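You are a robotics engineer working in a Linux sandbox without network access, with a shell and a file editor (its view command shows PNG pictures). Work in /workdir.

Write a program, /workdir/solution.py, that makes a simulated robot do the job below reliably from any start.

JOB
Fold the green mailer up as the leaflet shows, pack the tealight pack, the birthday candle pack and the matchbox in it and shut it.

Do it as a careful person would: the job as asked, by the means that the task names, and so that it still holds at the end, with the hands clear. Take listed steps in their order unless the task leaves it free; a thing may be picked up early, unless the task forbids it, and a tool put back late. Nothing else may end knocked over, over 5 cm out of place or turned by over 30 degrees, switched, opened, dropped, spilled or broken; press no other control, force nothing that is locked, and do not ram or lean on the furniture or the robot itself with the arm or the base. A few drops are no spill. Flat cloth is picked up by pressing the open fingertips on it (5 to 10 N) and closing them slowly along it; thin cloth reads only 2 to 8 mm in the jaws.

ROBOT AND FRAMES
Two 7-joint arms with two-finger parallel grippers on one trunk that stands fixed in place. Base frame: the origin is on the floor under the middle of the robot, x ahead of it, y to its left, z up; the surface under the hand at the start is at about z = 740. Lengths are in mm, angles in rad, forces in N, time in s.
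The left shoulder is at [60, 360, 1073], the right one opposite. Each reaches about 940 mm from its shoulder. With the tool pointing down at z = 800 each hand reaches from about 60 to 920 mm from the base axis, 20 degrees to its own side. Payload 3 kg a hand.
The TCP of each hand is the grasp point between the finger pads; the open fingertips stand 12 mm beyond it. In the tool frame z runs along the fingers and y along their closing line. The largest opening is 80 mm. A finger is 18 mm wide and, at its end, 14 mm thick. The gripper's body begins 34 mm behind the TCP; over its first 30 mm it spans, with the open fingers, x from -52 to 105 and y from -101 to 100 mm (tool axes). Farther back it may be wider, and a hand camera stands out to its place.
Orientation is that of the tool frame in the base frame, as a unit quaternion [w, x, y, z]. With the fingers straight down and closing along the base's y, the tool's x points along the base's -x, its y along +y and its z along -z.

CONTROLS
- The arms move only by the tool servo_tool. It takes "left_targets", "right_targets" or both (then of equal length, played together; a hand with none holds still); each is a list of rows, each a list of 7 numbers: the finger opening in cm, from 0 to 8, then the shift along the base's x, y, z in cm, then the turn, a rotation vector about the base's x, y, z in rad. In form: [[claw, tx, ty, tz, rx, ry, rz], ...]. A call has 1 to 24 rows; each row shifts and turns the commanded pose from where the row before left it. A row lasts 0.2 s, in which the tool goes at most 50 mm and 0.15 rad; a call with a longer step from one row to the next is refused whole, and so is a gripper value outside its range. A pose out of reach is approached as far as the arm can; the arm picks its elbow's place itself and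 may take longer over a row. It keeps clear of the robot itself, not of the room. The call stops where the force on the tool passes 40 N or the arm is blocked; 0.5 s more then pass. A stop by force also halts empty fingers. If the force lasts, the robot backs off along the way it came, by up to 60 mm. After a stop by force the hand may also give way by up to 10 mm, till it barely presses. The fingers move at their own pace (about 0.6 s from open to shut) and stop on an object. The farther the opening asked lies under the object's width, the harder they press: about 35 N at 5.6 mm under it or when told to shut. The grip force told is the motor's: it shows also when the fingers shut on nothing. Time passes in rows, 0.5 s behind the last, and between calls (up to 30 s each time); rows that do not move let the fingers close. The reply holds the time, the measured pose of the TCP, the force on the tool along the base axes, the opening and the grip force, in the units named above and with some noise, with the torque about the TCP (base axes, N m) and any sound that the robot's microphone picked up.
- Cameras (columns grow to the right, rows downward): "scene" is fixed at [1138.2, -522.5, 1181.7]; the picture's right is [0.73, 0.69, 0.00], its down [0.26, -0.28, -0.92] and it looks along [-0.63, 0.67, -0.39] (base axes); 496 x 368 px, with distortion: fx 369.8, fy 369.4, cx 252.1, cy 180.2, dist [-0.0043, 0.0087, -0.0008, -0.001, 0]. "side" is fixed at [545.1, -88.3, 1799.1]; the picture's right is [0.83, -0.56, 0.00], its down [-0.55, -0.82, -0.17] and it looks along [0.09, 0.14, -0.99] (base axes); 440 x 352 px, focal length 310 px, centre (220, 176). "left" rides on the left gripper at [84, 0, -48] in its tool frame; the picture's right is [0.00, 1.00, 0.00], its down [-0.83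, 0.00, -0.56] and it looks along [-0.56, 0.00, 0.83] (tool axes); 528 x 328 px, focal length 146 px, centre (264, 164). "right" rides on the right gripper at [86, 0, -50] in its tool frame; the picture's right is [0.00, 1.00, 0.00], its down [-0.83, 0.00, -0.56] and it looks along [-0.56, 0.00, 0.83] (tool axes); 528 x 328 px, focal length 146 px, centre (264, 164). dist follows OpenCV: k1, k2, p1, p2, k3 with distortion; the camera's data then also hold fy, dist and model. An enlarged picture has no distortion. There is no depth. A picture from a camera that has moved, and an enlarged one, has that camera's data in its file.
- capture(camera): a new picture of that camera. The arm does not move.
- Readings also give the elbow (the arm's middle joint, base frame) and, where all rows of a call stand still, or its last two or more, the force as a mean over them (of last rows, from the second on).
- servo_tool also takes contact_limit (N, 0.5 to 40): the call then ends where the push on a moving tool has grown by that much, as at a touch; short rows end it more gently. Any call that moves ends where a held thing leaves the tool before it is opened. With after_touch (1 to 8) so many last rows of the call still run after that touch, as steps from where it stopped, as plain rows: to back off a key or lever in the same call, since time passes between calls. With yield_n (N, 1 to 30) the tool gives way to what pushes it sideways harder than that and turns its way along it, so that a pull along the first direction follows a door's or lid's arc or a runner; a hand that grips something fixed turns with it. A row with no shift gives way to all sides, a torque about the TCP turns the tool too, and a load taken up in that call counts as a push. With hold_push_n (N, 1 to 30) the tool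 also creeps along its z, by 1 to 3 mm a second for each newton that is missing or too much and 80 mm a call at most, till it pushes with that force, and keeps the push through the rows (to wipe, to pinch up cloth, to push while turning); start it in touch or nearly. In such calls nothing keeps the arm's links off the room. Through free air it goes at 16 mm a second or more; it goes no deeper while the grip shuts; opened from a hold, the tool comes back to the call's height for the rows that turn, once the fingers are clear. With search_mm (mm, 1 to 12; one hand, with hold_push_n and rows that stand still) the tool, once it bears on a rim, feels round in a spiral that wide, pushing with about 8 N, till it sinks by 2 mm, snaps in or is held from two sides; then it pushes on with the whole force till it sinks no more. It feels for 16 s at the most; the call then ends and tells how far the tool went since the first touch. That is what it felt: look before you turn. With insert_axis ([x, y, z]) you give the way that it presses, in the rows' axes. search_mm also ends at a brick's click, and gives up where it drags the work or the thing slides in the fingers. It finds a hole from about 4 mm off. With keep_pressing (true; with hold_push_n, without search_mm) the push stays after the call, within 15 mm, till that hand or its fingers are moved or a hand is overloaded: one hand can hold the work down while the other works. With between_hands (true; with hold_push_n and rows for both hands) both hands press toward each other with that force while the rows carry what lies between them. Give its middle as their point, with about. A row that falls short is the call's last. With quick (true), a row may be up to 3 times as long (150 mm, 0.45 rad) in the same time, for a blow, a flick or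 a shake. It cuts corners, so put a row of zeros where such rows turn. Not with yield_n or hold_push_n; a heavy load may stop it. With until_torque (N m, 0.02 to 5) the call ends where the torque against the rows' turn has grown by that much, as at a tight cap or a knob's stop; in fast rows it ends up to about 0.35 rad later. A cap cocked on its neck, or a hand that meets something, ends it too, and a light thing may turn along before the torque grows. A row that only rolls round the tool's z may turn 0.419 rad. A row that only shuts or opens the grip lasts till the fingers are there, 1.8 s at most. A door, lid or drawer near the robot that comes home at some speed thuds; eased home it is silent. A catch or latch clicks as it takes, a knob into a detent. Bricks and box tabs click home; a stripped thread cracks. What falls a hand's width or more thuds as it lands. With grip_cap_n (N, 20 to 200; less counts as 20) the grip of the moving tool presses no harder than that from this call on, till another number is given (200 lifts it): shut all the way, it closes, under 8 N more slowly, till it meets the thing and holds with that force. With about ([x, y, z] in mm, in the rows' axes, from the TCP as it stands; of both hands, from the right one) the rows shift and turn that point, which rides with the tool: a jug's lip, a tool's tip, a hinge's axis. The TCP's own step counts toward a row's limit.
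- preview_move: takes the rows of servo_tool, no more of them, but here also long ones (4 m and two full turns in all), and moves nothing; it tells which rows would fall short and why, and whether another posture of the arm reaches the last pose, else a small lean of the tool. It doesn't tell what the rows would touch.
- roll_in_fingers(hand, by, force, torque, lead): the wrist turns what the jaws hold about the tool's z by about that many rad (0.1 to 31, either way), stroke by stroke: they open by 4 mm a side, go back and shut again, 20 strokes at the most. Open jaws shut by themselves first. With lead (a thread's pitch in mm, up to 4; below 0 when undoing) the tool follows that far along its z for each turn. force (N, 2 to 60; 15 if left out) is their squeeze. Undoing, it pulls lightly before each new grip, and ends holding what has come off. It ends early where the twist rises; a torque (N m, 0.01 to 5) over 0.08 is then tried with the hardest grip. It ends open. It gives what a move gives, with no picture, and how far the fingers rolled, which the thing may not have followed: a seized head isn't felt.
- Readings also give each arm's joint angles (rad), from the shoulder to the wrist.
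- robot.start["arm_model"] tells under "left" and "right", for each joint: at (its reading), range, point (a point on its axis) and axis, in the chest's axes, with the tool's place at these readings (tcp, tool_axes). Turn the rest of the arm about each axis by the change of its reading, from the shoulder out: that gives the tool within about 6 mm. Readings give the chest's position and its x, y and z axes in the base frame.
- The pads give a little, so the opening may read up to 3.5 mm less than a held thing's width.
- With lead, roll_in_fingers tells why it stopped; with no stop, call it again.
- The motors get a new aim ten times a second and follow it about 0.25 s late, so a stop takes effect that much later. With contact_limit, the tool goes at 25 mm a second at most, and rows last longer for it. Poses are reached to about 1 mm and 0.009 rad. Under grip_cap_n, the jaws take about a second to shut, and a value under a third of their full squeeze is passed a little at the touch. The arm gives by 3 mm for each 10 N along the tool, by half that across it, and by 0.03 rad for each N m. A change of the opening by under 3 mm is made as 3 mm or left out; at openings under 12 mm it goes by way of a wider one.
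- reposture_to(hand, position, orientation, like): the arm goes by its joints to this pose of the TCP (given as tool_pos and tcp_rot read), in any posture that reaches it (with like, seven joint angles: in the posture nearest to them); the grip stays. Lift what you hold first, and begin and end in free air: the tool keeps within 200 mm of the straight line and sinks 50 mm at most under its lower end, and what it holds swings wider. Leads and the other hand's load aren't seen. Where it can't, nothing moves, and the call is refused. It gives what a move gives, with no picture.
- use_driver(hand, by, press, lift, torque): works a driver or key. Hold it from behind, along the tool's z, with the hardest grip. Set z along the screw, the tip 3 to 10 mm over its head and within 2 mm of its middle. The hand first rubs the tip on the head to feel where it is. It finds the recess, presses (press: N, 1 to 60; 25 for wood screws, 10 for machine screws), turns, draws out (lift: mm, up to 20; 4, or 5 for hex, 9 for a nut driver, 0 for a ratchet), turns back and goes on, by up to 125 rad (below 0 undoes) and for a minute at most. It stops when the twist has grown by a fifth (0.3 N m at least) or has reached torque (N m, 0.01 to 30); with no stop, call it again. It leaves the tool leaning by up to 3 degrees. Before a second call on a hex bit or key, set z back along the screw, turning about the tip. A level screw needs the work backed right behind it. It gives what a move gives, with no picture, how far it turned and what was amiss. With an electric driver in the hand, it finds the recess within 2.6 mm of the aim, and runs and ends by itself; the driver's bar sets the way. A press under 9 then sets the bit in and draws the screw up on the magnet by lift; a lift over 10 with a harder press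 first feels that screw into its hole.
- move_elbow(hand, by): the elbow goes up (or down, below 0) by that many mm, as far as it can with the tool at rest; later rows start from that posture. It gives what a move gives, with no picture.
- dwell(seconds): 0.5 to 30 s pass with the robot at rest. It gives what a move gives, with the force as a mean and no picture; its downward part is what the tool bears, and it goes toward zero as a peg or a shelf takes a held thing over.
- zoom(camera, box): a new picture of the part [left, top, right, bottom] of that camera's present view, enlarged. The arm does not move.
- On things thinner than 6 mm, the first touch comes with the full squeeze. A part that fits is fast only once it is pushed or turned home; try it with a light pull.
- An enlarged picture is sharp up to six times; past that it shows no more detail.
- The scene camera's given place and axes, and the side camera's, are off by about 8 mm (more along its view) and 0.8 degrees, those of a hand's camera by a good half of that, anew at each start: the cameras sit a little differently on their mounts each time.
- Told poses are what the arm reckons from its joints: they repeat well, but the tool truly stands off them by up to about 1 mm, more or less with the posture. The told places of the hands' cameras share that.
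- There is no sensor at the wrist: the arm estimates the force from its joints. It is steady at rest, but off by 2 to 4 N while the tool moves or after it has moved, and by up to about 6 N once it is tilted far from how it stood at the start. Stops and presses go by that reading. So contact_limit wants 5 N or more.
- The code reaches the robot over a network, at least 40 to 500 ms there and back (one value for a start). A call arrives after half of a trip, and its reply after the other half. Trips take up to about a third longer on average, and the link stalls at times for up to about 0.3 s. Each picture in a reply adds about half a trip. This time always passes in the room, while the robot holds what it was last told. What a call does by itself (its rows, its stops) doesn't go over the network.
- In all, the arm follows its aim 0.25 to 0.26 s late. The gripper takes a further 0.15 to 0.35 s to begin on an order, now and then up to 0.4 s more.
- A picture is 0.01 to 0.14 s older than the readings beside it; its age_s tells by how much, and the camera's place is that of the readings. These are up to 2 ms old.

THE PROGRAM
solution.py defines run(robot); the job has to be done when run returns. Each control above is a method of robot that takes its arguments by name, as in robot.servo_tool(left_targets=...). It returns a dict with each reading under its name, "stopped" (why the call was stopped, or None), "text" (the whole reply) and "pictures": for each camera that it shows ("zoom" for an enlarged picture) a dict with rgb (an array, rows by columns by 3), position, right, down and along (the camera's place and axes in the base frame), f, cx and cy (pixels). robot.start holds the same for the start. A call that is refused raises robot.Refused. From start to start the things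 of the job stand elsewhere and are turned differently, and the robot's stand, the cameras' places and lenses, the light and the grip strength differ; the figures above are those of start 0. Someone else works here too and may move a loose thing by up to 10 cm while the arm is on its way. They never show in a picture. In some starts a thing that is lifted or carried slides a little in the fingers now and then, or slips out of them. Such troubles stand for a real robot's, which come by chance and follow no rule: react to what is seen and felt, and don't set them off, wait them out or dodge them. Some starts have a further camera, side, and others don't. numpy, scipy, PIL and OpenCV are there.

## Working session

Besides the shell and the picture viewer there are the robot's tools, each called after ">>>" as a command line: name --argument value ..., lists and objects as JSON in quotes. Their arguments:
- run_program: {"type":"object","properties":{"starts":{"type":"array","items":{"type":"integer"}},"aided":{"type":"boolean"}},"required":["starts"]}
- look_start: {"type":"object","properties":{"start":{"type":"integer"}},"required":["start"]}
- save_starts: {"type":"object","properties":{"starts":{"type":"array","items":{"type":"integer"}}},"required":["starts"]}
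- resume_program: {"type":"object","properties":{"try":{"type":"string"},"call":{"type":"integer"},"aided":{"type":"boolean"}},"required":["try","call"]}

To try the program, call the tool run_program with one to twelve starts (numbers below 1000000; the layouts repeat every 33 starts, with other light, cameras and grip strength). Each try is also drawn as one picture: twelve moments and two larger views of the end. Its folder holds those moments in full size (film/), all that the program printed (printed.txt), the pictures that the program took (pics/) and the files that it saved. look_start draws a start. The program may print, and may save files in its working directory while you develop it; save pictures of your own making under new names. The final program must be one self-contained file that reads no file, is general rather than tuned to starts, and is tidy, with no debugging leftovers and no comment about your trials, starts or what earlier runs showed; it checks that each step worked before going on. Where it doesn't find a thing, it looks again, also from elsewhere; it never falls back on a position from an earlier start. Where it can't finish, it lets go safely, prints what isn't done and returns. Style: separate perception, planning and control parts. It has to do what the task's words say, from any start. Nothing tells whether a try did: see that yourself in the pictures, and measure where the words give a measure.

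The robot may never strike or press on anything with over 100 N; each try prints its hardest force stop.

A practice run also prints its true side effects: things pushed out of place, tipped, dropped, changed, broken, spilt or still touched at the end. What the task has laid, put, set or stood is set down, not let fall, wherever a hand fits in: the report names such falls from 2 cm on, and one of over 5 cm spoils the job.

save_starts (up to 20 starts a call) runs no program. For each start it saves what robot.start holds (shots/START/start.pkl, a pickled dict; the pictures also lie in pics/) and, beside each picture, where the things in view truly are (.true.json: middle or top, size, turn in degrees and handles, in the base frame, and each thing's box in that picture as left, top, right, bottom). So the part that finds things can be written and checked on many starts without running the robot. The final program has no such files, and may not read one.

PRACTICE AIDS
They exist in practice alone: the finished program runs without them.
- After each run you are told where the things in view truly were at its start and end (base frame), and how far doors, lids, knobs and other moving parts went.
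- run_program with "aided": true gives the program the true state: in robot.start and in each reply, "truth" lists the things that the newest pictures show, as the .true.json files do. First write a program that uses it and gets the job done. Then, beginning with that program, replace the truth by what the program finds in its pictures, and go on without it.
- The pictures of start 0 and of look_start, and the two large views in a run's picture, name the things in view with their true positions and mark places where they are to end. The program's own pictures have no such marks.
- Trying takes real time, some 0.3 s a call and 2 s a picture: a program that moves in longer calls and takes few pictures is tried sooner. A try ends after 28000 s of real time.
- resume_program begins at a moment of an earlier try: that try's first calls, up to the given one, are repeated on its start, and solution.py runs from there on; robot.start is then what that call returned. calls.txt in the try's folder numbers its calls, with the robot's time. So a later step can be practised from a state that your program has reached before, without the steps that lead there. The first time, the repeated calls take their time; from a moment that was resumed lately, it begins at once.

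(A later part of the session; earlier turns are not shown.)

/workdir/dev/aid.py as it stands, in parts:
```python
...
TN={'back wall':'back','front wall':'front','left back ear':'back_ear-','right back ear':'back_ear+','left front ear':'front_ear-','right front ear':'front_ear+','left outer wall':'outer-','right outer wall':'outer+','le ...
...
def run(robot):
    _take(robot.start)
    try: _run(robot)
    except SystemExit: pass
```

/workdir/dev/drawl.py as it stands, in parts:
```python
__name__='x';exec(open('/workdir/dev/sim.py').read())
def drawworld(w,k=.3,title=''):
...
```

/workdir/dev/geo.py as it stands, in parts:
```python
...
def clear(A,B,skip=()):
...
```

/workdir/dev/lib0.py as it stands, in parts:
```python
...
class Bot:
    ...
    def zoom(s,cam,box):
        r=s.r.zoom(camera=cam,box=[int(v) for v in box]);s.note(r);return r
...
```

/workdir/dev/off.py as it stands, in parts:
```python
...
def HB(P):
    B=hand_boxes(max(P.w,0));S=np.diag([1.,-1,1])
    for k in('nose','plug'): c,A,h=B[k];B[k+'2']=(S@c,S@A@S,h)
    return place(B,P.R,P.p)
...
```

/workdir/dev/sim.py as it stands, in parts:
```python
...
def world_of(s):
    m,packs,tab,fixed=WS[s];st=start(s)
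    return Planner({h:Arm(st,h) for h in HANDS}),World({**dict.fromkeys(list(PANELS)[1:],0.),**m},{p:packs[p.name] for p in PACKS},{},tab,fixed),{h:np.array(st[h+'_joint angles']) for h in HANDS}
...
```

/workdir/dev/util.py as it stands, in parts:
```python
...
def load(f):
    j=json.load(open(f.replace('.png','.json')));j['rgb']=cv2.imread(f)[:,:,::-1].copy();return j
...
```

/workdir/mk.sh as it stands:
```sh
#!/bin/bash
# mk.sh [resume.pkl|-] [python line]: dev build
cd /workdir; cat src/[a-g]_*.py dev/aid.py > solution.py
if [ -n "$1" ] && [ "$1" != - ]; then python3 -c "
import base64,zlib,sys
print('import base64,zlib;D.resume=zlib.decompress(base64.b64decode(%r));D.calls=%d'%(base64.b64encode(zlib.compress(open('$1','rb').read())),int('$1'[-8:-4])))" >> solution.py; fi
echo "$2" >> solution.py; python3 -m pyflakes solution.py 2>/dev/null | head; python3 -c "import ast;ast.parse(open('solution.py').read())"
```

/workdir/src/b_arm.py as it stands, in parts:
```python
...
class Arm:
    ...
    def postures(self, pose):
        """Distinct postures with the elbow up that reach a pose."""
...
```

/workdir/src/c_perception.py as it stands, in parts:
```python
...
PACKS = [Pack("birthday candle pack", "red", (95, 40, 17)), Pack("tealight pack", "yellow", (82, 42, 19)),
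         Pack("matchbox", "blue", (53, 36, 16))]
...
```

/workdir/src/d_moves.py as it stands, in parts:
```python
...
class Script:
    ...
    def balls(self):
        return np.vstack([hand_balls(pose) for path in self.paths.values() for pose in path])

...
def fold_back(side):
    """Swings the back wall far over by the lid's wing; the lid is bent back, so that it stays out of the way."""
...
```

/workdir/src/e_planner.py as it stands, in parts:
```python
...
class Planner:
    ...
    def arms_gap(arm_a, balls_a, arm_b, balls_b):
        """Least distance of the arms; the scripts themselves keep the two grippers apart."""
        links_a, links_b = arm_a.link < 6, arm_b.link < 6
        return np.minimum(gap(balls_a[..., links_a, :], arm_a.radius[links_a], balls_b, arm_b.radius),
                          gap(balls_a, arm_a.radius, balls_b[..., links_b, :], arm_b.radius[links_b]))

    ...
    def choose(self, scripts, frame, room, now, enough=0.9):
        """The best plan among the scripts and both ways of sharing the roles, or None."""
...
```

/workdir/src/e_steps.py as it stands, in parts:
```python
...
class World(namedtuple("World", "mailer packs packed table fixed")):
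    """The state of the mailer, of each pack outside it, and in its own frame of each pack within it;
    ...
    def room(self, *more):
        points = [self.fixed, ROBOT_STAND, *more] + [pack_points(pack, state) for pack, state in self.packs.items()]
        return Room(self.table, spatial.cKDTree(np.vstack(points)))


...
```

>>> run_program --starts '[0,1,6]' --aided true

```text
start 0: the program crashed; ended at 0 s after 1 calls; force stops 0; side effects: none; picture: runs/088_start0/film.png
truly, at the start (base frame, mm): green mailer middle [518.0, 186.0, 741.0], turned -23.0 degrees; tealight pack middle [647.0, -114.0, 749.0], turned 82.0 degrees; green mailer inside top [519.0, 190.0, 743.0], turned -23.0 degrees; birthday candle pack middle [774.0, -51.0, 748.0], turned -132.0 degrees; matchbox middle [760.0, 27.0, 748.0], turned -127.0 degrees; green mailer back wall middle [553.0, 270.0, 741.0], turned to -0.0 degrees (shut 90.0, open 0.0); green mailer left back ear middle [450.0, 312.0, 741.0], turned to 0.0 degrees (shut 90.0, open 0.0); green mailer lid middle [588.0, 353.0, 741.0], turned to -0.0 degrees (shut 90.0, open 0.0); green mailer right back ear middle [655.0, 226.0, 741.0], turned to 0.0 degrees (shut 90.0, open 0.0); green mailer left outer wall middle [406.0, 233.0, 741.0], turned to -0.0 degrees (shut 90.0, open 0.0); green mailer left lid wing middle [495.0, 393.0, 741.0], turned to 0.0 degrees (shut 90.0, open 0.0); green mailer right outer wall middle [629.0, 139.0, 741.0], turned to -0.0 degrees (shut 90.0, open 0.0); green mailer right lid wing middle [681.0, 315.0, 741.0], turned to 0.0 degrees (shut 90.0, open 0.0); green mailer left wall top middle [373.0, 246.0, 741.0], turned to 0.0 degrees (shut 90.0, open 0.0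); green mailer front wall middle [483.0, 102.0, 741.0], turned to 0.0 degrees (shut 90.0, open 0.0); green mailer right wall top middle [663.0, 125.0, 741.0], turned to 0.0 degrees (shut 90.0, open 0.0)
truly, at the end (base frame, mm): green mailer middle [518.0, 186.0, 741.0], turned -23.0 degrees; tealight pack middle [647.0, -114.0, 749.0], turned 82.0 degrees; green mailer inside top [519.0, 190.0, 743.0], turned -23.0 degrees; birthday candle pack middle [774.0, -51.0, 748.0], turned -132.0 degrees; matchbox middle [760.0, 27.0, 748.0], turned -127.0 degrees; green mailer back wall middle [553.0, 270.0, 741.0], turned to -0.0 degrees (shut 90.0, open 0.0); green mailer left back ear middle [450.0, 312.0, 741.0], turned to 0.0 degrees (shut 90.0, open 0.0); green mailer lid middle [588.0, 353.0, 741.0], turned to -0.0 degrees (shut 90.0, open 0.0); green mailer right back ear middle [655.0, 226.0, 741.0], turned to 0.0 degrees (shut 90.0, open 0.0); green mailer left outer wall middle [406.0, 233.0, 741.0], turned to -0.0 degrees (shut 90.0, open 0.0); green mailer left lid wing middle [495.0, 393.0, 741.0], turned to 0.0 degrees (shut 90.0, open 0.0); green mailer right outer wall middle [629.0, 139.0, 741.0], turned to -0.0 degrees (shut 90.0, open 0.0); green mailer right lid wing middle [681.0, 315.0, 741.0], turned to 0.0 degrees (shut 90.0, open 0.0); green mailer left wall top middle [373.0, 246.0, 741.0], turned to 0.0 degrees (shut 90.0, open 0.0); green mailer front wall middle [483.0, 102.0, 741.0], turned to 0.0 degrees (shut 90.0, open 0.0); green mailer right wall top middle [663.0, 125.0, 741.0], turned to 0.0 degrees (shut 90.0, open 0.0)
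truly, parts that move: green mailer back wall turns from 90 (shut) to 0 (open) degrees: -0 at the start, -0 to -0 on the way, -0 at the end; green mailer left back ear turns from 90 (shut) to 0 (open) degrees: 0 at the start, 0 to 0 on the way, 0 at the end; green mailer lid turns from 90 (shut) to 0 (open) degrees: -0 at the start, -0 to -0 on the way, -0 at the end; green mailer right back ear turns from 90 (shut) to 0 (open) degrees: 0 at the start, 0 to 0 on the way, 0 at the end; green mailer left outer wall turns from 90 (shut) to 0 (open) degrees: -0 at the start, -0 to -0 on the way, -0 at the end; green mailer left lid wing turns from 90 (shut) to 0 (open) degrees: 0 at the start, 0 to 0 on the way, 0 at the end; green mailer right outer wall turns from 90 (shut) to 0 (open) degrees: -0 at the start, -0 to -0 on the way, -0 at the end; green mailer right lid wing turns from 90 (shut) to 0 (open) degrees: 0 at the start, 0 to 0 on the way, 0 at the end
Traceback (most recent call last):
  File "solution.py", line 2370, in run
    try: _run(robot)
         ~~~~^^^^^^^
  File "solution.py", line 2252, in run
    job.run()
    ~~~~~~~^^
  File "solution.py", line 2011, in run
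    self.survey()
    ~~~~~~~~~~~^^
  File "solution.py", line 2336, in survey
    _sv(s);t=true_state(0);m=s.world.mailer
    ~~~^^^
  File "solution.py", line 2054, in survey
    blank, wide = self.rough_blank()
                  ~~~~~~~~~~~~~~~~^^
  File "solution.py", line 2045, in rough_blank
    views += self.eyes.look_round()
             ~~~~~~~~~~~~~~~~~~~~^^
  File "solution.py", line 1984, in look_round
    return [self.take(camera) for camera in cameras or self.first]
            ~~~~~~~~~^^^^^^^^
  File "solution.py", line 2310, in take
    v=_tk(s,camera,box);D.views.append(slim(v));return v
  File "solution.py", line 1959, in take
    return self.adjusted(View(camera, self.control.picture(camera, box)).behind(self.bodies()))
                                      ~~~~~~~~~~~~~~~~~~~~^^^^^^^^^^^^^
  File "solution.py", line 1936, in picture
    return self.call("capture", camera=camera)["pictures"][camera]
           ~~~~~~~~~^^^^^^^^^^^^^^^^^^^^^^^^^^
  File "solution.py", line 2276, in call
    D.calls+=1;_take(r)
               ~~~~~^^^
  File "solution.py", line 2269, in _take
    if o and n not in TN and n!='green mailer' and not(D.step and D.step.pack and D.step.pack.name==n) and np.linalg.norm(np.subtract(t['centre'],o['centre']))>3 and not(D.job and D.job.world and any(p.name==n for p in D.job.world.packed)): print('  MOVED %s #%d-%d'%(n,D.seen[n],D.calls),np.subtract(t['centre'],o['centre']))
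                                                                                                                                      ~^^^^^^^^^^
KeyError: 'centre'

start 1: the program crashed; ended at 0 s after 1 calls; force stops 0; side effects: none; picture: runs/088_start1/film.png
truly, at the start (base frame, mm): green mailer middle [487.0, 160.0, 741.0], turned -45.0 degrees; tealight pack middle [768.0, -180.0, 749.0], turned 103.0 degrees; green mailer inside top [490.0, 163.0, 743.0], turned -45.0 degrees; birthday candle pack middle [710.0, -76.0, 748.0], turned -157.0 degrees; matchbox middle [873.0, -143.0, 748.0], turned 173.0 degrees; green mailer left back ear middle [473.0, 303.0, 741.0], turned to 0.0 degrees (shut 90.0, open 0.0); green mailer left lid wing middle [545.0, 360.0, 741.0], turned to 0.0 degrees (shut 90.0, open 0.0); green mailer back wall middle [552.0, 225.0, 741.0], turned to -0.0 degrees (shut 90.0, open 0.0); green mailer lid middle [616.0, 288.0, 741.0], turned to -0.0 degrees (shut 90.0, open 0.0); green mailer left outer wall middle [402.0, 247.0, 741.0], turned to -0.0 degrees (shut 90.0, open 0.0); green mailer tuck flap middle [677.0, 348.0, 741.0], turned to -0.0 degrees (shut 90.0, open 0.0); green mailer left wall top middle [377.0, 272.0, 741.0], turned to 0.0 degrees (shut 90.0, open 0.0); green mailer right lid wing middle [687.0, 216.0, 741.0], turned to 0.0 degrees (shut 90.0, open 0.0); green mailer right back ear middle [629.0, 145.0, 741.0], turned to 0.0 degrees (shut 90.0, open 0.0); green mailer left inner wall middle [352.0, 297.0, 741.0], turned to 0.0 degrees (shut 90.0, open 0.0); green mailer left front ear middle [344.0, 176.0, 741.0], turned to -0.0 degrees (shut 90.0, open 0.0)
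truly, at the end (base frame, mm): green mailer middle [487.0, 160.0, 741.0], turned -45.0 degrees; tealight pack middle [768.0, -180.0, 749.0], turned 103.0 degrees; green mailer inside top [490.0, 163.0, 743.0], turned -45.0 degrees; birthday candle pack middle [710.0, -76.0, 748.0], turned -157.0 degrees; matchbox middle [873.0, -143.0, 748.0], turned 173.0 degrees; green mailer left back ear middle [473.0, 303.0, 741.0], turned to 0.0 degrees (shut 90.0, open 0.0); green mailer left lid wing middle [545.0, 360.0, 741.0], turned to 0.0 degrees (shut 90.0, open 0.0); green mailer back wall middle [552.0, 225.0, 741.0], turned to -0.0 degrees (shut 90.0, open 0.0); green mailer lid middle [616.0, 288.0, 741.0], turned to -0.0 degrees (shut 90.0, open 0.0); green mailer left outer wall middle [402.0, 247.0, 741.0], turned to -0.0 degrees (shut 90.0, open 0.0); green mailer tuck flap middle [677.0, 348.0, 741.0], turned to -0.0 degrees (shut 90.0, open 0.0); green mailer left wall top middle [377.0, 272.0, 741.0], turned to 0.0 degrees (shut 90.0, open 0.0); green mailer right lid wing middle [687.0, 216.0, 741.0], turned to 0.0 degrees (shut 90.0, open 0.0); green mailer right back ear middle [629.0, 145.0, 741.0], turned to 0.0 degrees (shut 90.0, open 0.0); green mailer left inner wall middle [352.0, 297.0, 741.0], turned to 0.0 degrees (shut 90.0, open 0.0); green mailer left front ear middle [344.0, 176.0, 741.0], turned to -0.0 degrees (shut 90.0, open 0.0)
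truly, parts that move: green mailer left back ear turns from 90 (shut) to 0 (open) degrees: 0 at the start, 0 to 0 on the way, 0 at the end; green mailer left lid wing turns from 90 (shut) to 0 (open) degrees: 0 at the start, 0 to 0 on the way, 0 at the end; green mailer back wall turns from 90 (shut) to 0 (open) degrees: -0 at the start, -0 to -0 on the way, -0 at the end; green mailer lid turns from 90 (shut) to 0 (open) degrees: -0 at the start, -0 to -0 on the way, -0 at the end; green mailer left outer wall turns from 90 (shut) to 0 (open) degrees: -0 at the start, -0 to -0 on the way, -0 at the end; green mailer tuck flap turns from 90 (shut) to 0 (open) degrees: -0 at the start, -0 to -0 on the way, -0 at the end; green mailer left wall top turns from 90 (shut) to 0 (open) degrees: 0 at the start, 0 to 0 on the way, 0 at the end; green mailer right lid wing turns from 90 (shut) to 0 (open) degrees: 0 at the start, 0 to 0 on the way, 0 at the end
Traceback (most recent call last):
  File "solution.py", line 2370, in run
    try: _run(robot)
         ~~~~^^^^^^^
  File "solution.py", line 2252, in run
    job.run()
    ~~~~~~~^^
  File "solution.py", line 2011, in run
    self.survey()
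    ~~~~~~~~~~~^^
  File "solution.py", line 2336, in survey
    _sv(s);t=true_state(0);m=s.world.mailer
    ~~~^^^
  File "solution.py", line 2054, in survey
    blank, wide = self.rough_blank()
                  ~~~~~~~~~~~~~~~~^^
  File "solution.py", line 2045, in rough_blank
    views += self.eyes.look_round()
             ~~~~~~~~~~~~~~~~~~~~^^
  File "solution.py", line 1984, in look_round
    return [self.take(camera) for camera in cameras or self.first]
            ~~~~~~~~~^^^^^^^^
  File "solution.py", line 2310, in take
    v=_tk(s,camera,box);D.views.append(slim(v));return v
  File "solution.py", line 1959, in take
    return self.adjusted(View(camera, self.control.picture(camera, box)).behind(self.bodies()))
                                      ~~~~~~~~~~~~~~~~~~~~^^^^^^^^^^^^^
  File "solution.py", line 1936, in picture
    return self.call("capture", camera=camera)["pictures"][camera]
           ~~~~~~~~~^^^^^^^^^^^^^^^^^^^^^^^^^^
  File "solution.py", line 2276, in call
    D.calls+=1;_take(r)
               ~~~~~^^^
  File "solution.py", line 2269, in _take
    if o and n not in TN and n!='green mailer' and not(D.step and D.step.pack and D.step.pack.name==n) and np.linalg.norm(np.subtract(t['centre'],o['centre']))>3 and not(D.job and D.job.world and any(p.name==n for p in D.job.world.packed)): print('  MOVED %s #%d-%d'%(n,D.seen[n],D.calls),np.subtract(t['centre'],o['centre']))
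                                                                                                                                      ~^^^^^^^^^^
KeyError: 'centre'

start 6: the program crashed; ended at 0 s after 1 calls; force stops 0; side effects: none; picture: runs/088_start6/film.png
truly, at the start (base frame, mm): green mailer middle [420.0, -220.0, 741.0], turned -75.0 degrees; tealight pack middle [364.0, -437.0, 749.0], turned -87.0 degrees; green mailer inside top [424.0, -219.0, 743.0], turned -75.0 degrees; birthday candle pack middle [401.0, -577.0, 748.0], turned -57.0 degrees; matchbox middle [500.0, -509.0, 748.0], turned -112.0 degrees; green mailer left back ear middle [478.0, -89.0, 741.0], turned to 0.0 degrees (shut 90.0, open 0.0); green mailer left lid wing middle [569.0, -75.0, 741.0], turned to 0.0 degrees (shut 90.0, open 0.0); green mailer left wall top middle [379.0, -68.0, 741.0], turned to 0.0 degrees (shut 90.0, open 0.0); green mailer left outer wall middle [389.0, -103.0, 741.0], turned to -0.0 degrees (shut 90.0, open 0.0); green mailer left inner wall middle [370.0, -34.0, 741.0], turned to 0.0 degrees (shut 90.0, open 0.0); green mailer back wall middle [508.0, -196.0, 741.0], turned to -0.0 degrees (shut 90.0, open 0.0); green mailer right inner wall middle [470.0, -405.0, 741.0], turned to 0.0 degrees (shut 90.0, open 0.0); green mailer lid middle [595.0, -173.0, 741.0], turned to -0.0 degrees (shut 90.0, open 0.0); green mailer right wall top middle [461.0, -371.0, 741.0], turned to 0.0 degrees (shut 90.0, open 0.0); green mailer right front ear middle [362.0, -351.0, 741.0], turned to -0.0 degrees (shut 90.0, open 0.0); green mailer left front ear middle [304.0, -136.0, 741.0], turned to -0.0 degrees (shut 90.0, open 0.0)
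truly, at the end (base frame, mm): green mailer middle [420.0, -220.0, 741.0], turned -75.0 degrees; tealight pack middle [364.0, -437.0, 749.0], turned -87.0 degrees; green mailer inside top [424.0, -219.0, 743.0], turned -75.0 degrees; birthday candle pack middle [401.0, -577.0, 748.0], turned -57.0 degrees; matchbox middle [500.0, -509.0, 748.0], turned -112.0 degrees; green mailer left back ear middle [478.0, -89.0, 741.0], turned to 0.0 degrees (shut 90.0, open 0.0); green mailer left lid wing middle [569.0, -75.0, 741.0], turned to 0.0 degrees (shut 90.0, open 0.0); green mailer left wall top middle [379.0, -68.0, 741.0], turned to 0.0 degrees (shut 90.0, open 0.0); green mailer left outer wall middle [389.0, -103.0, 741.0], turned to -0.0 degrees (shut 90.0, open 0.0); green mailer left inner wall middle [370.0, -34.0, 741.0], turned to 0.0 degrees (shut 90.0, open 0.0); green mailer back wall middle [508.0, -196.0, 741.0], turned to -0.0 degrees (shut 90.0, open 0.0); green mailer right inner wall middle [470.0, -405.0, 741.0], turned to 0.0 degrees (shut 90.0, open 0.0); green mailer lid middle [595.0, -173.0, 741.0], turned to -0.0 degrees (shut 90.0, open 0.0); green mailer right wall top middle [461.0, -371.0, 741.0], turned to 0.0 degrees (shut 90.0, open 0.0); green mailer right front ear middle [362.0, -351.0, 741.0], turned to -0.0 degrees (shut 90.0, open 0.0); green mailer left front ear middle [304.0, -136.0, 741.0], turned to -0.0 degrees (shut 90.0, open 0.0)
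truly, parts that move: green mailer left back ear turns from 90 (shut) to 0 (open) degrees: 0 at the start, 0 to 0 on the way, 0 at the end; green mailer left lid wing turns from 90 (shut) to 0 (open) degrees: 0 at the start, 0 to 0 on the way, 0 at the end; green mailer left wall top turns from 90 (shut) to 0 (open) degrees: 0 at the start, 0 to 0 on the way, 0 at the end; green mailer left outer wall turns from 90 (shut) to 0 (open) degrees: -0 at the start, -0 to -0 on the way, -0 at the end; green mailer left inner wall turns from 90 (shut) to 0 (open) degrees: 0 at the start, 0 to 0 on the way, 0 at the end; green mailer back wall turns from 90 (shut) to 0 (open) degrees: -0 at the start, -0 to -0 on the way, -0 at the end; green mailer right inner wall turns from 90 (shut) to 0 (open) degrees: 0 at the start, 0 to 0 on the way, 0 at the end; green mailer lid turns from 90 (shut) to 0 (open) degrees: -0 at the start, -0 to -0 on the way, -0 at the end
Traceback (most recent call last):
  File "solution.py", line 2370, in run
    try: _run(robot)
         ~~~~^^^^^^^
  File "solution.py", line 2252, in run
    job.run()
    ~~~~~~~^^
  File "solution.py", line 2011, in run
    self.survey()
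    ~~~~~~~~~~~^^
  File "solution.py", line 2336, in survey
    _sv(s);t=true_state(0);m=s.world.mailer
    ~~~^^^
  File "solution.py", line 2054, in survey
    blank, wide = self.rough_blank()
                  ~~~~~~~~~~~~~~~~^^
  File "solution.py", line 2045, in rough_blank
    views += self.eyes.look_round()
             ~~~~~~~~~~~~~~~~~~~~^^
  File "solution.py", line 1984, in look_round
    return [self.take(camera) for camera in cameras or self.first]
            ~~~~~~~~~^^^^^^^^
  File "solution.py", line 2310, in take
    v=_tk(s,camera,box);D.views.append(slim(v));return v
  File "solution.py", line 1959, in take
    return self.adjusted(View(camera, self.control.picture(camera, box)).behind(self.bodies()))
                                      ~~~~~~~~~~~~~~~~~~~~^^^^^^^^^^^^^
  File "solution.py", line 1936, in picture
    return self.call("capture", camera=camera)["pictures"][camera]
           ~~~~~~~~~^^^^^^^^^^^^^^^^^^^^^^^^^^
  File "solution.py", line 2276, in call
    D.calls+=1;_take(r)
               ~~~~~^^^
  File "solution.py", line 2269, in _take
    if o and n not in TN and n!='green mailer' and not(D.step and D.step.pack and D.step.pack.name==n) and np.linalg.norm(np.subtract(t['centre'],o['centre']))>3 and not(D.job and D.job.world and any(p.name==n for p in D.job.world.packed)): print('  MOVED %s #%d-%d'%(n,D.seen[n],D.calls),np.subtract(t['centre'],o['centre']))
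                                                                                                                                      ~^^^^^^^^^^
KeyError: 'centre'
```

```bash
cd /workdir && python3 - <<'E'
def sub(f,a,b,n=1):
    s=open(f).read();assert a in s,(f,a);open(f,'w').write(s.replace(a,b) if n==0 else s.replace(a,b,n))
sub('dev/aid.py',"if o and n not in TN and","if o and 'centre' in o and 'centre' in t and n not in TN and")
sub('dev/aid.py',"    except SystemExit: pass","""    except SystemExit: pass
    except Exception:
        import traceback;print('CRASH',*[l.strip()[:130] for l in traceback.format_exc().split('\\n') if l.strip()[:1] not in '~^'][-5:],sep='\\n')""")
E
./mk.sh
```

```text
(no output)
```

>>> run_program --starts '[0,1,6]' --aided true

```text
start 0: the program ran to its end; ended at 373 s after 279 calls; force stops 3, the hardest at 49 N; side effects: none; picture: runs/089_start0/film.png
truly, at the start (base frame, mm): green mailer middle [518.0, 186.0, 741.0], turned -23.0 degrees; tealight pack middle [647.0, -114.0, 749.0], turned 82.0 degrees; green mailer inside top [519.0, 190.0, 743.0], turned -23.0 degrees; birthday candle pack middle [774.0, -51.0, 748.0], turned -132.0 degrees; matchbox middle [760.0, 27.0, 748.0], turned -127.0 degrees; green mailer back wall middle [553.0, 270.0, 741.0], turned to -0.0 degrees (shut 90.0, open 0.0); green mailer left back ear middle [450.0, 312.0, 741.0], turned to 0.0 degrees (shut 90.0, open 0.0); green mailer lid middle [588.0, 353.0, 741.0], turned to -0.0 degrees (shut 90.0, open 0.0); green mailer right back ear middle [655.0, 226.0, 741.0], turned to 0.0 degrees (shut 90.0, open 0.0); green mailer left outer wall middle [406.0, 233.0, 741.0], turned to -0.0 degrees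 (shut 90.0, open 0.0); green mailer left lid wing middle [495.0, 393.0, 741.0], turned to 0.0 degrees (shut 90.0, open 0.0); green mailer right outer wall middle [629.0, 139.0, 741.0], turned to -0.0 degrees (shut 90.0, open 0.0); green mailer right lid wing middle [681.0, 315.0, 741.0], turned to 0.0 degrees (shut 90.0, open 0.0); green mailer left wall top middle [373.0, 246.0, 741.0], turned to 0.0 degrees (shut 90.0, open 0.0); green mailer front wall middle [483.0, 102.0, 741.0], turned to 0.0 degrees (shut 90.0, open 0.0); green mailer right wall top middle [663.0, 125.0, 741.0], turned to 0.0 degrees (shut 90.0, open 0.0)
truly, at the end (base frame, mm): green mailer middle [562.0, 86.0, 746.0], turned -84.0 degrees; tealight pack middle [659.0, -114.0, 749.0], turned 90.0 degrees; green mailer inside top [566.0, 86.0, 747.0], turned -84.0 degrees; birthday candle pack middle [774.0, -51.0, 748.0], turned -132.0 degrees; matchbox middle [762.0, 31.0, 748.0], turned -127.0 degrees; green mailer front wall middle [504.0, 80.0, 783.0], turned to 86.0 degrees (shut 90.0, open 0.0); green mailer left lid wing middle [730.0, 191.0, 782.0], turned to 62.3 degrees (shut 90.0, open 0.0); green mailer right front ear middle [510.0, -31.0, 782.0], turned to -10.9 degrees (shut 90.0, open 0.0); green mailer tuck flap middle [826.0, 112.0, 774.0], turned to 0.0 degrees (shut 90.0, open 0.0); green mailer left front ear middle [488.0, 190.0, 782.0], turned to -10.9 degrees (shut 90.0, open 0.0); green mailer lid middle [741.0, 104.0, 760.0], turned to 1.0 degrees (shut 90.0, open 0.0); green mailer right outer wall middle [574.0, -34.0, 746.0], turned to 0.0 degrees (shut 90.0, open 0.0); green mailer back wall middle [653.0, 95.0, 746.0], turned to 12.6 degrees (shut 90.0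, open 0.0); green mailer right wall top middle [578.0, -70.0, 746.0], turned to -0.0 degrees (shut 90.0, open 0.0); green mailer left back ear middle [641.0, 206.0, 746.0], turned to 0.1 degrees (shut 90.0, open 0.0); green mailer left outer wall middle [550.0, 206.0, 746.0], turned to 0.0 degrees (shut 90.0, open 0.0)
truly, parts that move: green mailer back wall turns from 90 (shut) to 0 (open) degrees: -0 at the start, -0 to 107.9 on the way, 12.6 at the end; green mailer left back ear turns from 90 (shut) to 0 (open) degrees: 0 at the start, 0 to 0.1 on the way, 0.1 at the end; green mailer lid turns from 90 (shut) to 0 (open) degrees: -0 at the start, -16 to 13.3 on the way, 1 at the end; green mailer right back ear turns from 90 (shut) to 0 (open) degrees: 0 at the start, 0 to 0.1 on the way, 0.1 at the end; green mailer left outer wall turns from 90 (shut) to 0 (open) degrees: -0 at the start, -0 to 0.6 on the way, 0 at the end; green mailer left lid wing turns from 90 (shut) to 0 (open) degrees: 0 at the start, 0 to 124.7 on the way, 62.3 at the end; green mailer right outer wall turns from 90 (shut) to 0 (open) degrees: -0 at the start, -0 to 0.6 on the way, 0 at the end; green mailer right lid wing turns from 90 (shut) to 0 (open) degrees: 0 at the start, 0 to 0.1 on the way, 0 at the end
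survey p-1,2,-1 p-1,2,0 p-1,1,-0 e-0.4,0.7,0.1 ['scene', 'right', 'left', 'side']
#49 front r1.0 ok0.90 e-1,1,0 F=87 fe-=-8/-11
#84 >a wing r1.0 ok0.86 e-1,1,0 at 534,150,-73
#107 a wing l0.8 ok0.90 e0,1,0 w-=62
  STOP #152 stopped in row 2 (right hand): the force on the tool passed its limit at 40 N (the readings are from
Trying to stand the back wall up: a move was stopped: stopped in row 2 (right hand): the force on the tool passed its limit at 40 N (the readings are from after the stop); the commanded pose is now the measured one.
#133 back l1.0 ok0.91 e-0,1,-0 B=49 lid=-2 w-=59
#165 >back r1.1 ok0.77 e-0,1,-0 at 534,88,-85
Trying to stand the back wall up: the mailer has moved.
#184 back l1.0 ok0.52W e-9,0,0 F=104/81 B=10/40 fe+=-4/-11 t+=-8/0 i+=7/0 fe-=-0/-11 o-=11/0 t-=-13/0
  STOP #230 stopped in row 7 (right hand): the force on the tool passed its limit at 49 N (the readings are from
Trying to stand the back wall up: a move was stopped: stopped in row 7 (right hand): the force on the tool passed its limit at 49 N (the readings are from after the stop); the commanded pose is now the measured one.
#224 back l1.0 ok0.86 e-1,1,0 F=87 B=35 fe-=-10 w-=53
  MOVED matchbox #255-256 [1. 3. 1.]
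  MOVED tealight pack #256-257 [10.  0.  0.]
  STOP #257 stopped in row 3 (right hand): the force on the tool passed its limit at 40 N (the readings are from
Trying to stand the back wall up: a move was stopped: stopped in row 3 (right hand): the force on the tool passed its limit at 40 N (the readings are from after the stop); the commanded pose is now the measured one.
#244 back l0.5 ok0.76 e-1,1,0 B=9/13 lid=0 t+=-7/-0 w-=62 p-1,2,0
Stopped: could not stand the back wall up. Still to do: stand the back wall up, turn the back_ear+ in, turn the front_ear+ in, raise the side+, roll the side+ in, turn the back_ear- in, turn the front_ear- in, raise the side-, roll the side- in, pack the birthday candle pack, pack the tealight pack, pack the matchbox, fold the wing+, fold the wing-, fold the tuck flap, shut the lid.

start 1: the program ran to its end; ended at 1105 s after 753 calls; force stops 0; side effects: none; picture: runs/089_start1/film.png
truly, at the start (base frame, mm): green mailer middle [487.0, 160.0, 741.0], turned -45.0 degrees; tealight pack middle [768.0, -180.0, 749.0], turned 103.0 degrees; green mailer inside top [490.0, 163.0, 743.0], turned -45.0 degrees; birthday candle pack middle [710.0, -76.0, 748.0], turned -157.0 degrees; matchbox middle [873.0, -143.0, 748.0], turned 173.0 degrees; green mailer left back ear middle [473.0, 303.0, 741.0], turned to 0.0 degrees (shut 90.0, open 0.0); green mailer left lid wing middle [545.0, 360.0, 741.0], turned to 0.0 degrees (shut 90.0, open 0.0); green mailer back wall middle [552.0, 225.0, 741.0], turned to -0.0 degrees (shut 90.0, open 0.0); green mailer lid middle [616.0, 288.0, 741.0], turned to -0.0 degrees (shut 90.0, open 0.0); green mailer left outer wall middle [402.0, 247.0, 741.0], turned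 to -0.0 degrees (shut 90.0, open 0.0); green mailer tuck flap middle [677.0, 348.0, 741.0], turned to -0.0 degrees (shut 90.0, open 0.0); green mailer left wall top middle [377.0, 272.0, 741.0], turned to 0.0 degrees (shut 90.0, open 0.0); green mailer right lid wing middle [687.0, 216.0, 741.0], turned to 0.0 degrees (shut 90.0, open 0.0); green mailer right back ear middle [629.0, 145.0, 741.0], turned to 0.0 degrees (shut 90.0, open 0.0); green mailer left inner wall middle [352.0, 297.0, 741.0], turned to 0.0 degrees (shut 90.0, open 0.0); green mailer left front ear middle [344.0, 176.0, 741.0], turned to -0.0 degrees (shut 90.0, open 0.0)
truly, at the end (base frame, mm): green mailer middle [543.0, 58.0, 741.0], turned -86.0 degrees; tealight pack middle [549.0, 32.0, 752.0], turned 4.0 degrees; green mailer inside top [547.0, 58.0, 743.0], turned -86.0 degrees; birthday candle pack middle [545.0, 83.0, 751.0], turned -176.0 degrees; matchbox middle [545.0, 35.0, 770.0], turned 10.0 degrees; green mailer lid middle [543.0, 58.0, 804.0], turned to 91.0 degrees (shut 90.0, open 0.0); green mailer left wall top middle [537.0, 143.0, 807.0], turned to 87.0 degrees (shut 90.0, open 0.0); green mailer right wall top middle [549.0, -27.0, 807.0], turned to 87.1 degrees (shut 90.0, open 0.0); green mailer tuck flap middle [489.0, 54.0, 773.0], turned to 93.7 degrees (shut 90.0, open 0.0); green mailer front wall middle [484.0, 53.0, 774.0], turned to 89.4 degrees (shut 90.0, open 0.0); green mailer left lid wing middle [538.0, 135.0, 780.0], turned to 89.1 degrees (shut 90.0, open 0.0); green mailer right lid wing middle [549.0, -19.0, 780.0], turned to 89.7 degrees (shut 90.0, open 0.0); green mailer back wall middle [601.0, 62.0, 774.0], turned to 91.1 degrees (shut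 90.0, open 0.0); green mailer left inner wall middle [537.0, 139.0, 775.0], turned to 92.4 degrees (shut 90.0, open 0.0); green mailer right inner wall middle [549.0, -24.0, 775.0], turned to 92.2 degrees (shut 90.0, open 0.0); green mailer left outer wall middle [537.0, 146.0, 774.0], turned to 89.6 degrees (shut 90.0, open 0.0)
truly, parts that move: green mailer left back ear turns from 90 (shut) to 0 (open) degrees: 0 at the start, -7 to 120.8 on the way, 89.5 at the end; green mailer left lid wing turns from 90 (shut) to 0 (open) degrees: 0 at the start, 0 to 151 on the way, 89.1 at the end; green mailer back wall turns from 90 (shut) to 0 (open) degrees: -0 at the start, -0 to 105.3 on the way, 91.1 at the end; green mailer lid turns from 90 (shut) to 0 (open) degrees: -0 at the start, -39.2 to 91.5 on the way, 91 at the end; green mailer left outer wall turns from 90 (shut) to 0 (open) degrees: -0 at the start, -0 to 90.4 on the way, 89.6 at the end; green mailer tuck flap turns from 90 (shut) to 0 (open) degrees: -0 at the start, -8 to 157.2 on the way, 93.7 at the end; green mailer left wall top turns from 90 (shut) to 0 (open) degrees: 0 at the start, -0.3 to 90.9 on the way, 87 at the end; green mailer right lid wing turns from 90 (shut) to 0 (open) degrees: 0 at the start, 0 to 153.7 on the way, 89.7 at the end
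survey p-1,1,1 p-2,1,0 p-4,3,-1 e-0.7,0.4,-0.2 ['scene', 'right', 'left', 'side']
#50 front r1.0 ok0.94 e-0,-0,0 F=86
#85 >a wing r1.0 ok0.92 e-1,1,-0 at 533,91,-73
#108 a wing l0.8 ok0.88 e0,2,-0 w-=61
#134 back l0.7 ok0.89 e-1,0,0 B=77 lid=-8/-10 w-=46
#166 backE+ r1.0 ok0.89 e-0,1,0 be+=70
#191 frontE+ r1.1 ok0.90 e-1,1,-0 fe+=73/77
#215 raise+ r0.9 ok0.74 e-0,1,-0 fe+=73/82 o+=48 t+=14/-0 i+=17/36
#255 roll+ r1.0 ok0.70 e-1,0,-0 B=89 fe+=90 be+=90 o+=90 t+=90 i+=90
#297 >backE- r1.1 ok0.81 e-2,1,-0 at 540,56,-86
#318 backE- l1.0 ok0.77 e-1,2,0 be-=68 w-=70/74
#346 frontE- l1.0 ok0.74 e-1,1,-0 fe-=69/72
#372 raise- l1.0 ok0.59 e-0,1,0 fe-=69/86 be-=67/84 o-=48/44 t-=14/4 i-=16/34 w-=74/81
#408 roll- l1.0 ok0.70 e-1,1,0 fe-=90 be-=90 o-=90 t-=90/87 i-=90/92
#448 pack tealight r1.0 a[ 2. -3.] c[0. 0.] ok0.69 e-1,1,0 IN 24,9,3,90 true [24.5  5.1 12. ]
#492 >pack candle r1.1 ok0.76 e0,0,0 at 560,119,-61
#513 pack candle r1.1 a[ 2. -1.] c[2. 1.] ok0.64 e-1,1,-0 IN -23,5,3,91 true [-22.4   5.3  11. ]
#554 move matchbox r1.0 a[1. 3.] ok0.79 e-1,2,0 p-4,2,-1
#583 pack matchbox r1.0 a[2. 1.] c[4. 2.] ok0.61 e-1,1,-0 IN 21,-1,20,97 true [22.1 -2.1 30. ]
#620 >wing+ r1.1 ok0.71 e-1,1,0 at 560,59,-86
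#637 wing+ r1.0 ok0.63 e-1,1,0 w+=88
#661 wing- l1.0 ok0.68 e-1,1,0 w-=87
#685 tuck flap l1.0 ok0.64 e-1,1,0 lid=-17/-20 tuck=69
#707 shut lid l1.0 ok0.63 e-1,0,-0 lid=75 tuck=95/100
#735 shut lid l1.1 ok0.68 e-1,1,-0 lid=85/91
The mailer is folded, packed and shut.

start 6: the program ran to its end; ended at 103 s after 65 calls; force stops 0; side effects: none; picture: runs/089_start6/film.png
truly, at the start (base frame, mm): green mailer middle [420.0, -220.0, 741.0], turned -75.0 degrees; tealight pack middle [364.0, -437.0, 749.0], turned -87.0 degrees; green mailer inside top [424.0, -219.0, 743.0], turned -75.0 degrees; birthday candle pack middle [401.0, -577.0, 748.0], turned -57.0 degrees; matchbox middle [500.0, -509.0, 748.0], turned -112.0 degrees; green mailer left back ear middle [478.0, -89.0, 741.0], turned to 0.0 degrees (shut 90.0, open 0.0); green mailer left lid wing middle [569.0, -75.0, 741.0], turned to 0.0 degrees (shut 90.0, open 0.0); green mailer left wall top middle [379.0, -68.0, 741.0], turned to 0.0 degrees (shut 90.0, open 0.0); green mailer left outer wall middle [389.0, -103.0, 741.0], turned to -0.0 degrees (shut 90.0, open 0.0); green mailer left inner wall middle [370.0, -34.0, 741.0], turned to 0.0 degrees (shut 90.0, open 0.0); green mailer back wall middle [508.0, -196.0, 741.0], turned to -0.0 degrees (shut 90.0, open 0.0); green mailer right inner wall middle [470.0, -405.0, 741.0], turned to 0.0 degrees (shut 90.0, open 0.0); green mailer lid middle [595.0, -173.0, 741.0], turned to -0.0 degrees (shut 90.0, open 0.0); green mailer right wall top middle [461.0, -371.0, 741.0], turned to 0.0 degrees (shut 90.0, open 0.0); green mailer right front ear middle [362.0, -351.0, 741.0], turned to -0.0 degrees (shut 90.0, open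 0.0); green mailer left front ear middle [304.0, -136.0, 741.0], turned to -0.0 degrees (shut 90.0, open 0.0)
truly, at the end (base frame, mm): green mailer middle [420.0, -220.0, 741.0], turned -75.0 degrees; tealight pack middle [364.0, -437.0, 749.0], turned -87.0 degrees; green mailer inside top [424.0, -219.0, 743.0], turned -75.0 degrees; birthday candle pack middle [401.0, -577.0, 748.0], turned -57.0 degrees; matchbox middle [500.0, -509.0, 748.0], turned -112.0 degrees; green mailer front wall middle [332.0, -244.0, 741.0], turned to 0.0 degrees (shut 90.0, open 0.0); green mailer left front ear middle [304.0, -136.0, 741.0], turned to -0.0 degrees (shut 90.0, open 0.0); green mailer right front ear middle [362.0, -351.0, 741.0], turned to -0.0 degrees (shut 90.0, open 0.0); green mailer left outer wall middle [389.0, -103.0, 741.0], turned to -0.0 degrees (shut 90.0, open 0.0); green mailer left wall top middle [379.0, -68.0, 741.0], turned to 0.0 degrees (shut 90.0, open 0.0); green mailer left inner wall middle [370.0, -34.0, 741.0], turned to 0.0 degrees (shut 90.0, open 0.0); green mailer right outer wall middle [451.0, -337.0, 741.0], turned to -0.0 degrees (shut 90.0, open 0.0); green mailer back wall middle [508.0, -196.0, 741.0], turned to -0.0 degrees (shut 90.0, open 0.0); green mailer right wall top middle [461.0, -371.0, 741.0], turned to 0.0 degrees (shut 90.0, open 0.0); green mailer left back ear middle [478.0, -89.0, 741.0], turned to 0.0 degrees (shut 90.0, open 0.0); green mailer right inner wall middle [470.0, -405.0, 741.0], turned to 0.0 degrees (shut 90.0, open 0.0)
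truly, parts that move: green mailer left back ear turns from 90 (shut) to 0 (open) degrees: 0 at the start, 0 to 0 on the way, 0 at the end; green mailer left lid wing turns from 90 (shut) to 0 (open) degrees: 0 at the start, 0 to 0 on the way, 0 at the end; green mailer left wall top turns from 90 (shut) to 0 (open) degrees: 0 at the start, 0 to 0 on the way, 0 at the end; green mailer left outer wall turns from 90 (shut) to 0 (open) degrees: -0 at the start, -0 to -0 on the way, -0 at the end; green mailer left inner wall turns from 90 (shut) to 0 (open) degrees: 0 at the start, 0 to 0 on the way, 0 at the end; green mailer back wall turns from 90 (shut) to 0 (open) degrees: -0 at the start, -0 to -0 on the way, -0 at the end; green mailer right inner wall turns from 90 (shut) to 0 (open) degrees: 0 at the start, 0 to 0 on the way, 0 at the end; green mailer lid turns from 90 (shut) to 0 (open) degrees: -0 at the start, -0 to -0 on the way, -0 at the end
survey p1,2,0 p0,1,-0 p-1,3,0 e0.5,1.2,-0.1 ['scene', 'right', 'left', 'side']
  REFUSED #61 reposture_to was refused: it found no way there; nothing moved
  REFUSED #63 reposture_to was refused: it found no way there; nothing moved
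  REFUSED #65 reposture_to was refused: it found no way there; nothing moved
The arms find no way to stand the front wall up from here.
#58 front
Stopped: found no way to stand the front wall up. Still to do: stand the front wall up, stand the back wall up, turn the back_ear+ in, turn the front_ear+ in, raise the side+, roll the side+ in, turn the back_ear- in, turn the front_ear- in, raise the side-, roll the side- in, pack the birthday candle pack, pack the tealight pack, pack the matchbox, fold the wing+, fold the wing-, fold the tuck flap, shut the lid.
```

```bash
cd /workdir && sed -n '143,156p' runs/089_start0/calls.txt | cut -c1-230; ls runs/089_start0/film
```

```text
143 188.2 s zoom
144 188.4 s zoom
145 189.6 s servo_tool
146 191.6 s servo_tool
147 193.0 s servo_tool
148 194.8 s servo_tool
149 200.3 s servo_tool
150 202.4 s servo_tool
151 203.4 s servo_tool
152 204.3 s servo_tool
153 205.9 s servo_tool
154 207.5 s servo_tool
155 210.1 s servo_tool
156 211.8 s servo_tool
00_0s.png
01_20s.png
02_39s.png
03_71s.png
04_97s.png
05_118s.png
06_151s.png
07_181s.png
08_217s.png
09_285s.png
10_340s.png
11_373s.png
```

```bash
cd /workdir && sed -n '/^def wld/,/^def /p' dev/off.py | head; cat > /tmp/t.py <<'E'
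__name__='x';exec(open('/workdir/dev/sim.py').read())
for sc in fold_back('+'):
    S=sc.paths;c=[(round(clear(HB(a),HB(b))[0]),i)+clear(HB(a),HB(b))[1:] for i,(a,b) in enumerate(zip(S['work'],S['hold']))];print(len(c),sorted(c)[:3])
for f in('089_start0/w_0133','089_start1/w_0134','085_start0/w_0120'):
    d=pickle.load(open('/workdir/runs/%s.pkl'%f,'rb'));w=World(*d['world']);w=w._replace(packs={p:w.packs[p.name] for p in PACKS});pl=world_of(0)[0]
    scs=fold_back('-');p=pl.choose(scs,w.frame,w.room(),d['now']);print(f,w.place,scs.index(p.script),p.hands,p.score)
    b={h:pl.arms[h].balls(q) for h,q in p.postures.items()};g=pl.arms_gap(pl.arms['left'],b['left'],pl.arms['right'],b['right']);print(g.min(),g.argmin(),p.postures['left'][g.argmin()],p.postures['right'][g.argmin()])
E
OMP_NUM_THREADS=1 python3 /tmp/t.py; grep -n "def hand_boxes" -A22 dev/geo.py | cut -c1-200
```

```text
def wld(t):
    P={p.name:p for p in PACKS};w=World(*t);return w._replace(packs={P[k]:v for k,v in w.packs.items()},packed={P[k]:v for k,v in w.packed.items()})
PK={p.name:p for p in PACKS}
52 [(12, 29, 'palm', 'palm3'), (18, 30, 'palm', 'palm2'), (22, 28, 'tip+', 'palm3')]
53 [(22, 29, 'palm', 'palm3'), (23, 28, 'tip+', 'palm3'), (27, 27, 'tip+', 'palm3')]
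52 [(22, 29, 'palm', 'palm3'), (23, 28, 'tip-', 'palm3'), (27, 27, 'tip-', 'palm3')]
089_start0/w_0133 [537.3 149.4 -74.2] 1 {'work': 'left', 'hold': 'right'} 0.9533282179024394
56.45499799270871 0 [ 0.6  0.6 -0.8  1.4  0.7  1.6 -0.1] [ 0.8  0.3  0.1  1.8 -0.1  0.9  0.6]
089_start1/w_0134 [536.2  90.6 -74.2] 1 {'work': 'left', 'hold': 'right'} 0.6731679398999671
69.58165690191433 22 [ 0.4  0.2 -0.2  2.4  2.3  0.8 -2.3] [ 0.7  0.7 -0.   2.  -0.2  0.3  0.7]
085_start0/w_0120 [537.1 148.5 -74. ] 1 {'work': 'left', 'hold': 'right'} 0.963257236034627
57.177646454374724 0 [ 0.6  0.6 -0.8  1.4  0.7  1.6 -0.1] [ 0.8  0.3  0.1  1.8 -0.1  0.9  0.6]
6:def hand_boxes(w):
7-    h=w/2
8-    B={'tip+':box(-9,9,h,h+14,-6,12),'tip-':box(-9,9,-h-14,-h,-6,12),
9-       'fin+':box(-10,10,h+6,h+22,-20,-6),'fin-':box(-10,10,-h-22,-h-6,-20,-6),
10-       'root+':box(-10,10,h+12,h+26,-34,-20),'root-':box(-10,10,-h-26,-h-12,-34,-20),
11-       'palm':box(-22,22,-100,100,-55,-34),'palm2':box(-27,27,-103,103,-78,-55),'palm3':box(-32,32,-103,103,-100,-78),
12-       'blk':box(-52,-22,-16,16,-82,-35),'plug':box(-12,12,40,104,-126,-100),
13-       'stalk':box(30,80,-5,5,-100,-62),
14-       'wrist':box(-42,42,-42,42,-260,-100),'wrist2':box(-42,42,-42,42,-260,-100,rot('z',45)),
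15-       'nose':box(40,90,-30,30,-140,-105,rot('z',225))}
16-    B['cam']=(np.array([93.5,0,-61.5]),rot('y',-34),np.array([15.,15,15]))
17-    return B
18-def place(B,R,p): return {k:(R@c+p,R@A,h) for k,(c,A,h) in B.items()}
19-def box_pts(b,step=8):
20-    c,A,h=b;g=[np.linspace(-v,v,max(2,int(2*v/step)+2)) for v in h]
21-    P=np.stack(np.meshgrid(*g,indexing='ij'),-1).reshape(-1,3)
22-    P=P[(np.abs(P)>h-1e-6).sum(1)>=2]
23-    return P@A.T+c
24-def sd(b,P):
25-    c,A,h=b;q=np.abs((P-c)@A)-h
26-    return np.linalg.norm(np.maximum(q,0),axis=1)+np.minimum(q.max(1),0)
27-def clear(A,B,skip=()):
28-    best=(1e9,None,None)
```

```bash
cd /workdir && cat > solution.py <<'E'
import numpy as np
from PIL import Image
def run(robot):
    s=robot.start;print({k:s[k] for k in s if 'pos' in k and 'chest' not in k or 'ft_' in k or 'width' in k or 'joint' in k})
    ims=[robot.zoom(camera='scene',box=[150,40,400,226])['pictures']['zoom']['rgb']]
    for i in range(6):
        r=robot.servo_tool(right_targets=[[8,0,0,1,0,0,0]]);print(r['right_tool_pos'],r['right_ft_force'],r['left_ft_force'],r['stopped'])
        if r['stopped']: break
    ims.append(robot.zoom(camera='scene',box=[150,40,400,226])['pictures']['zoom']['rgb'])
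    Image.fromarray(np.hstack(ims).astype(np.uint8)).save('two.png')
E
```

```text
(no output)
```

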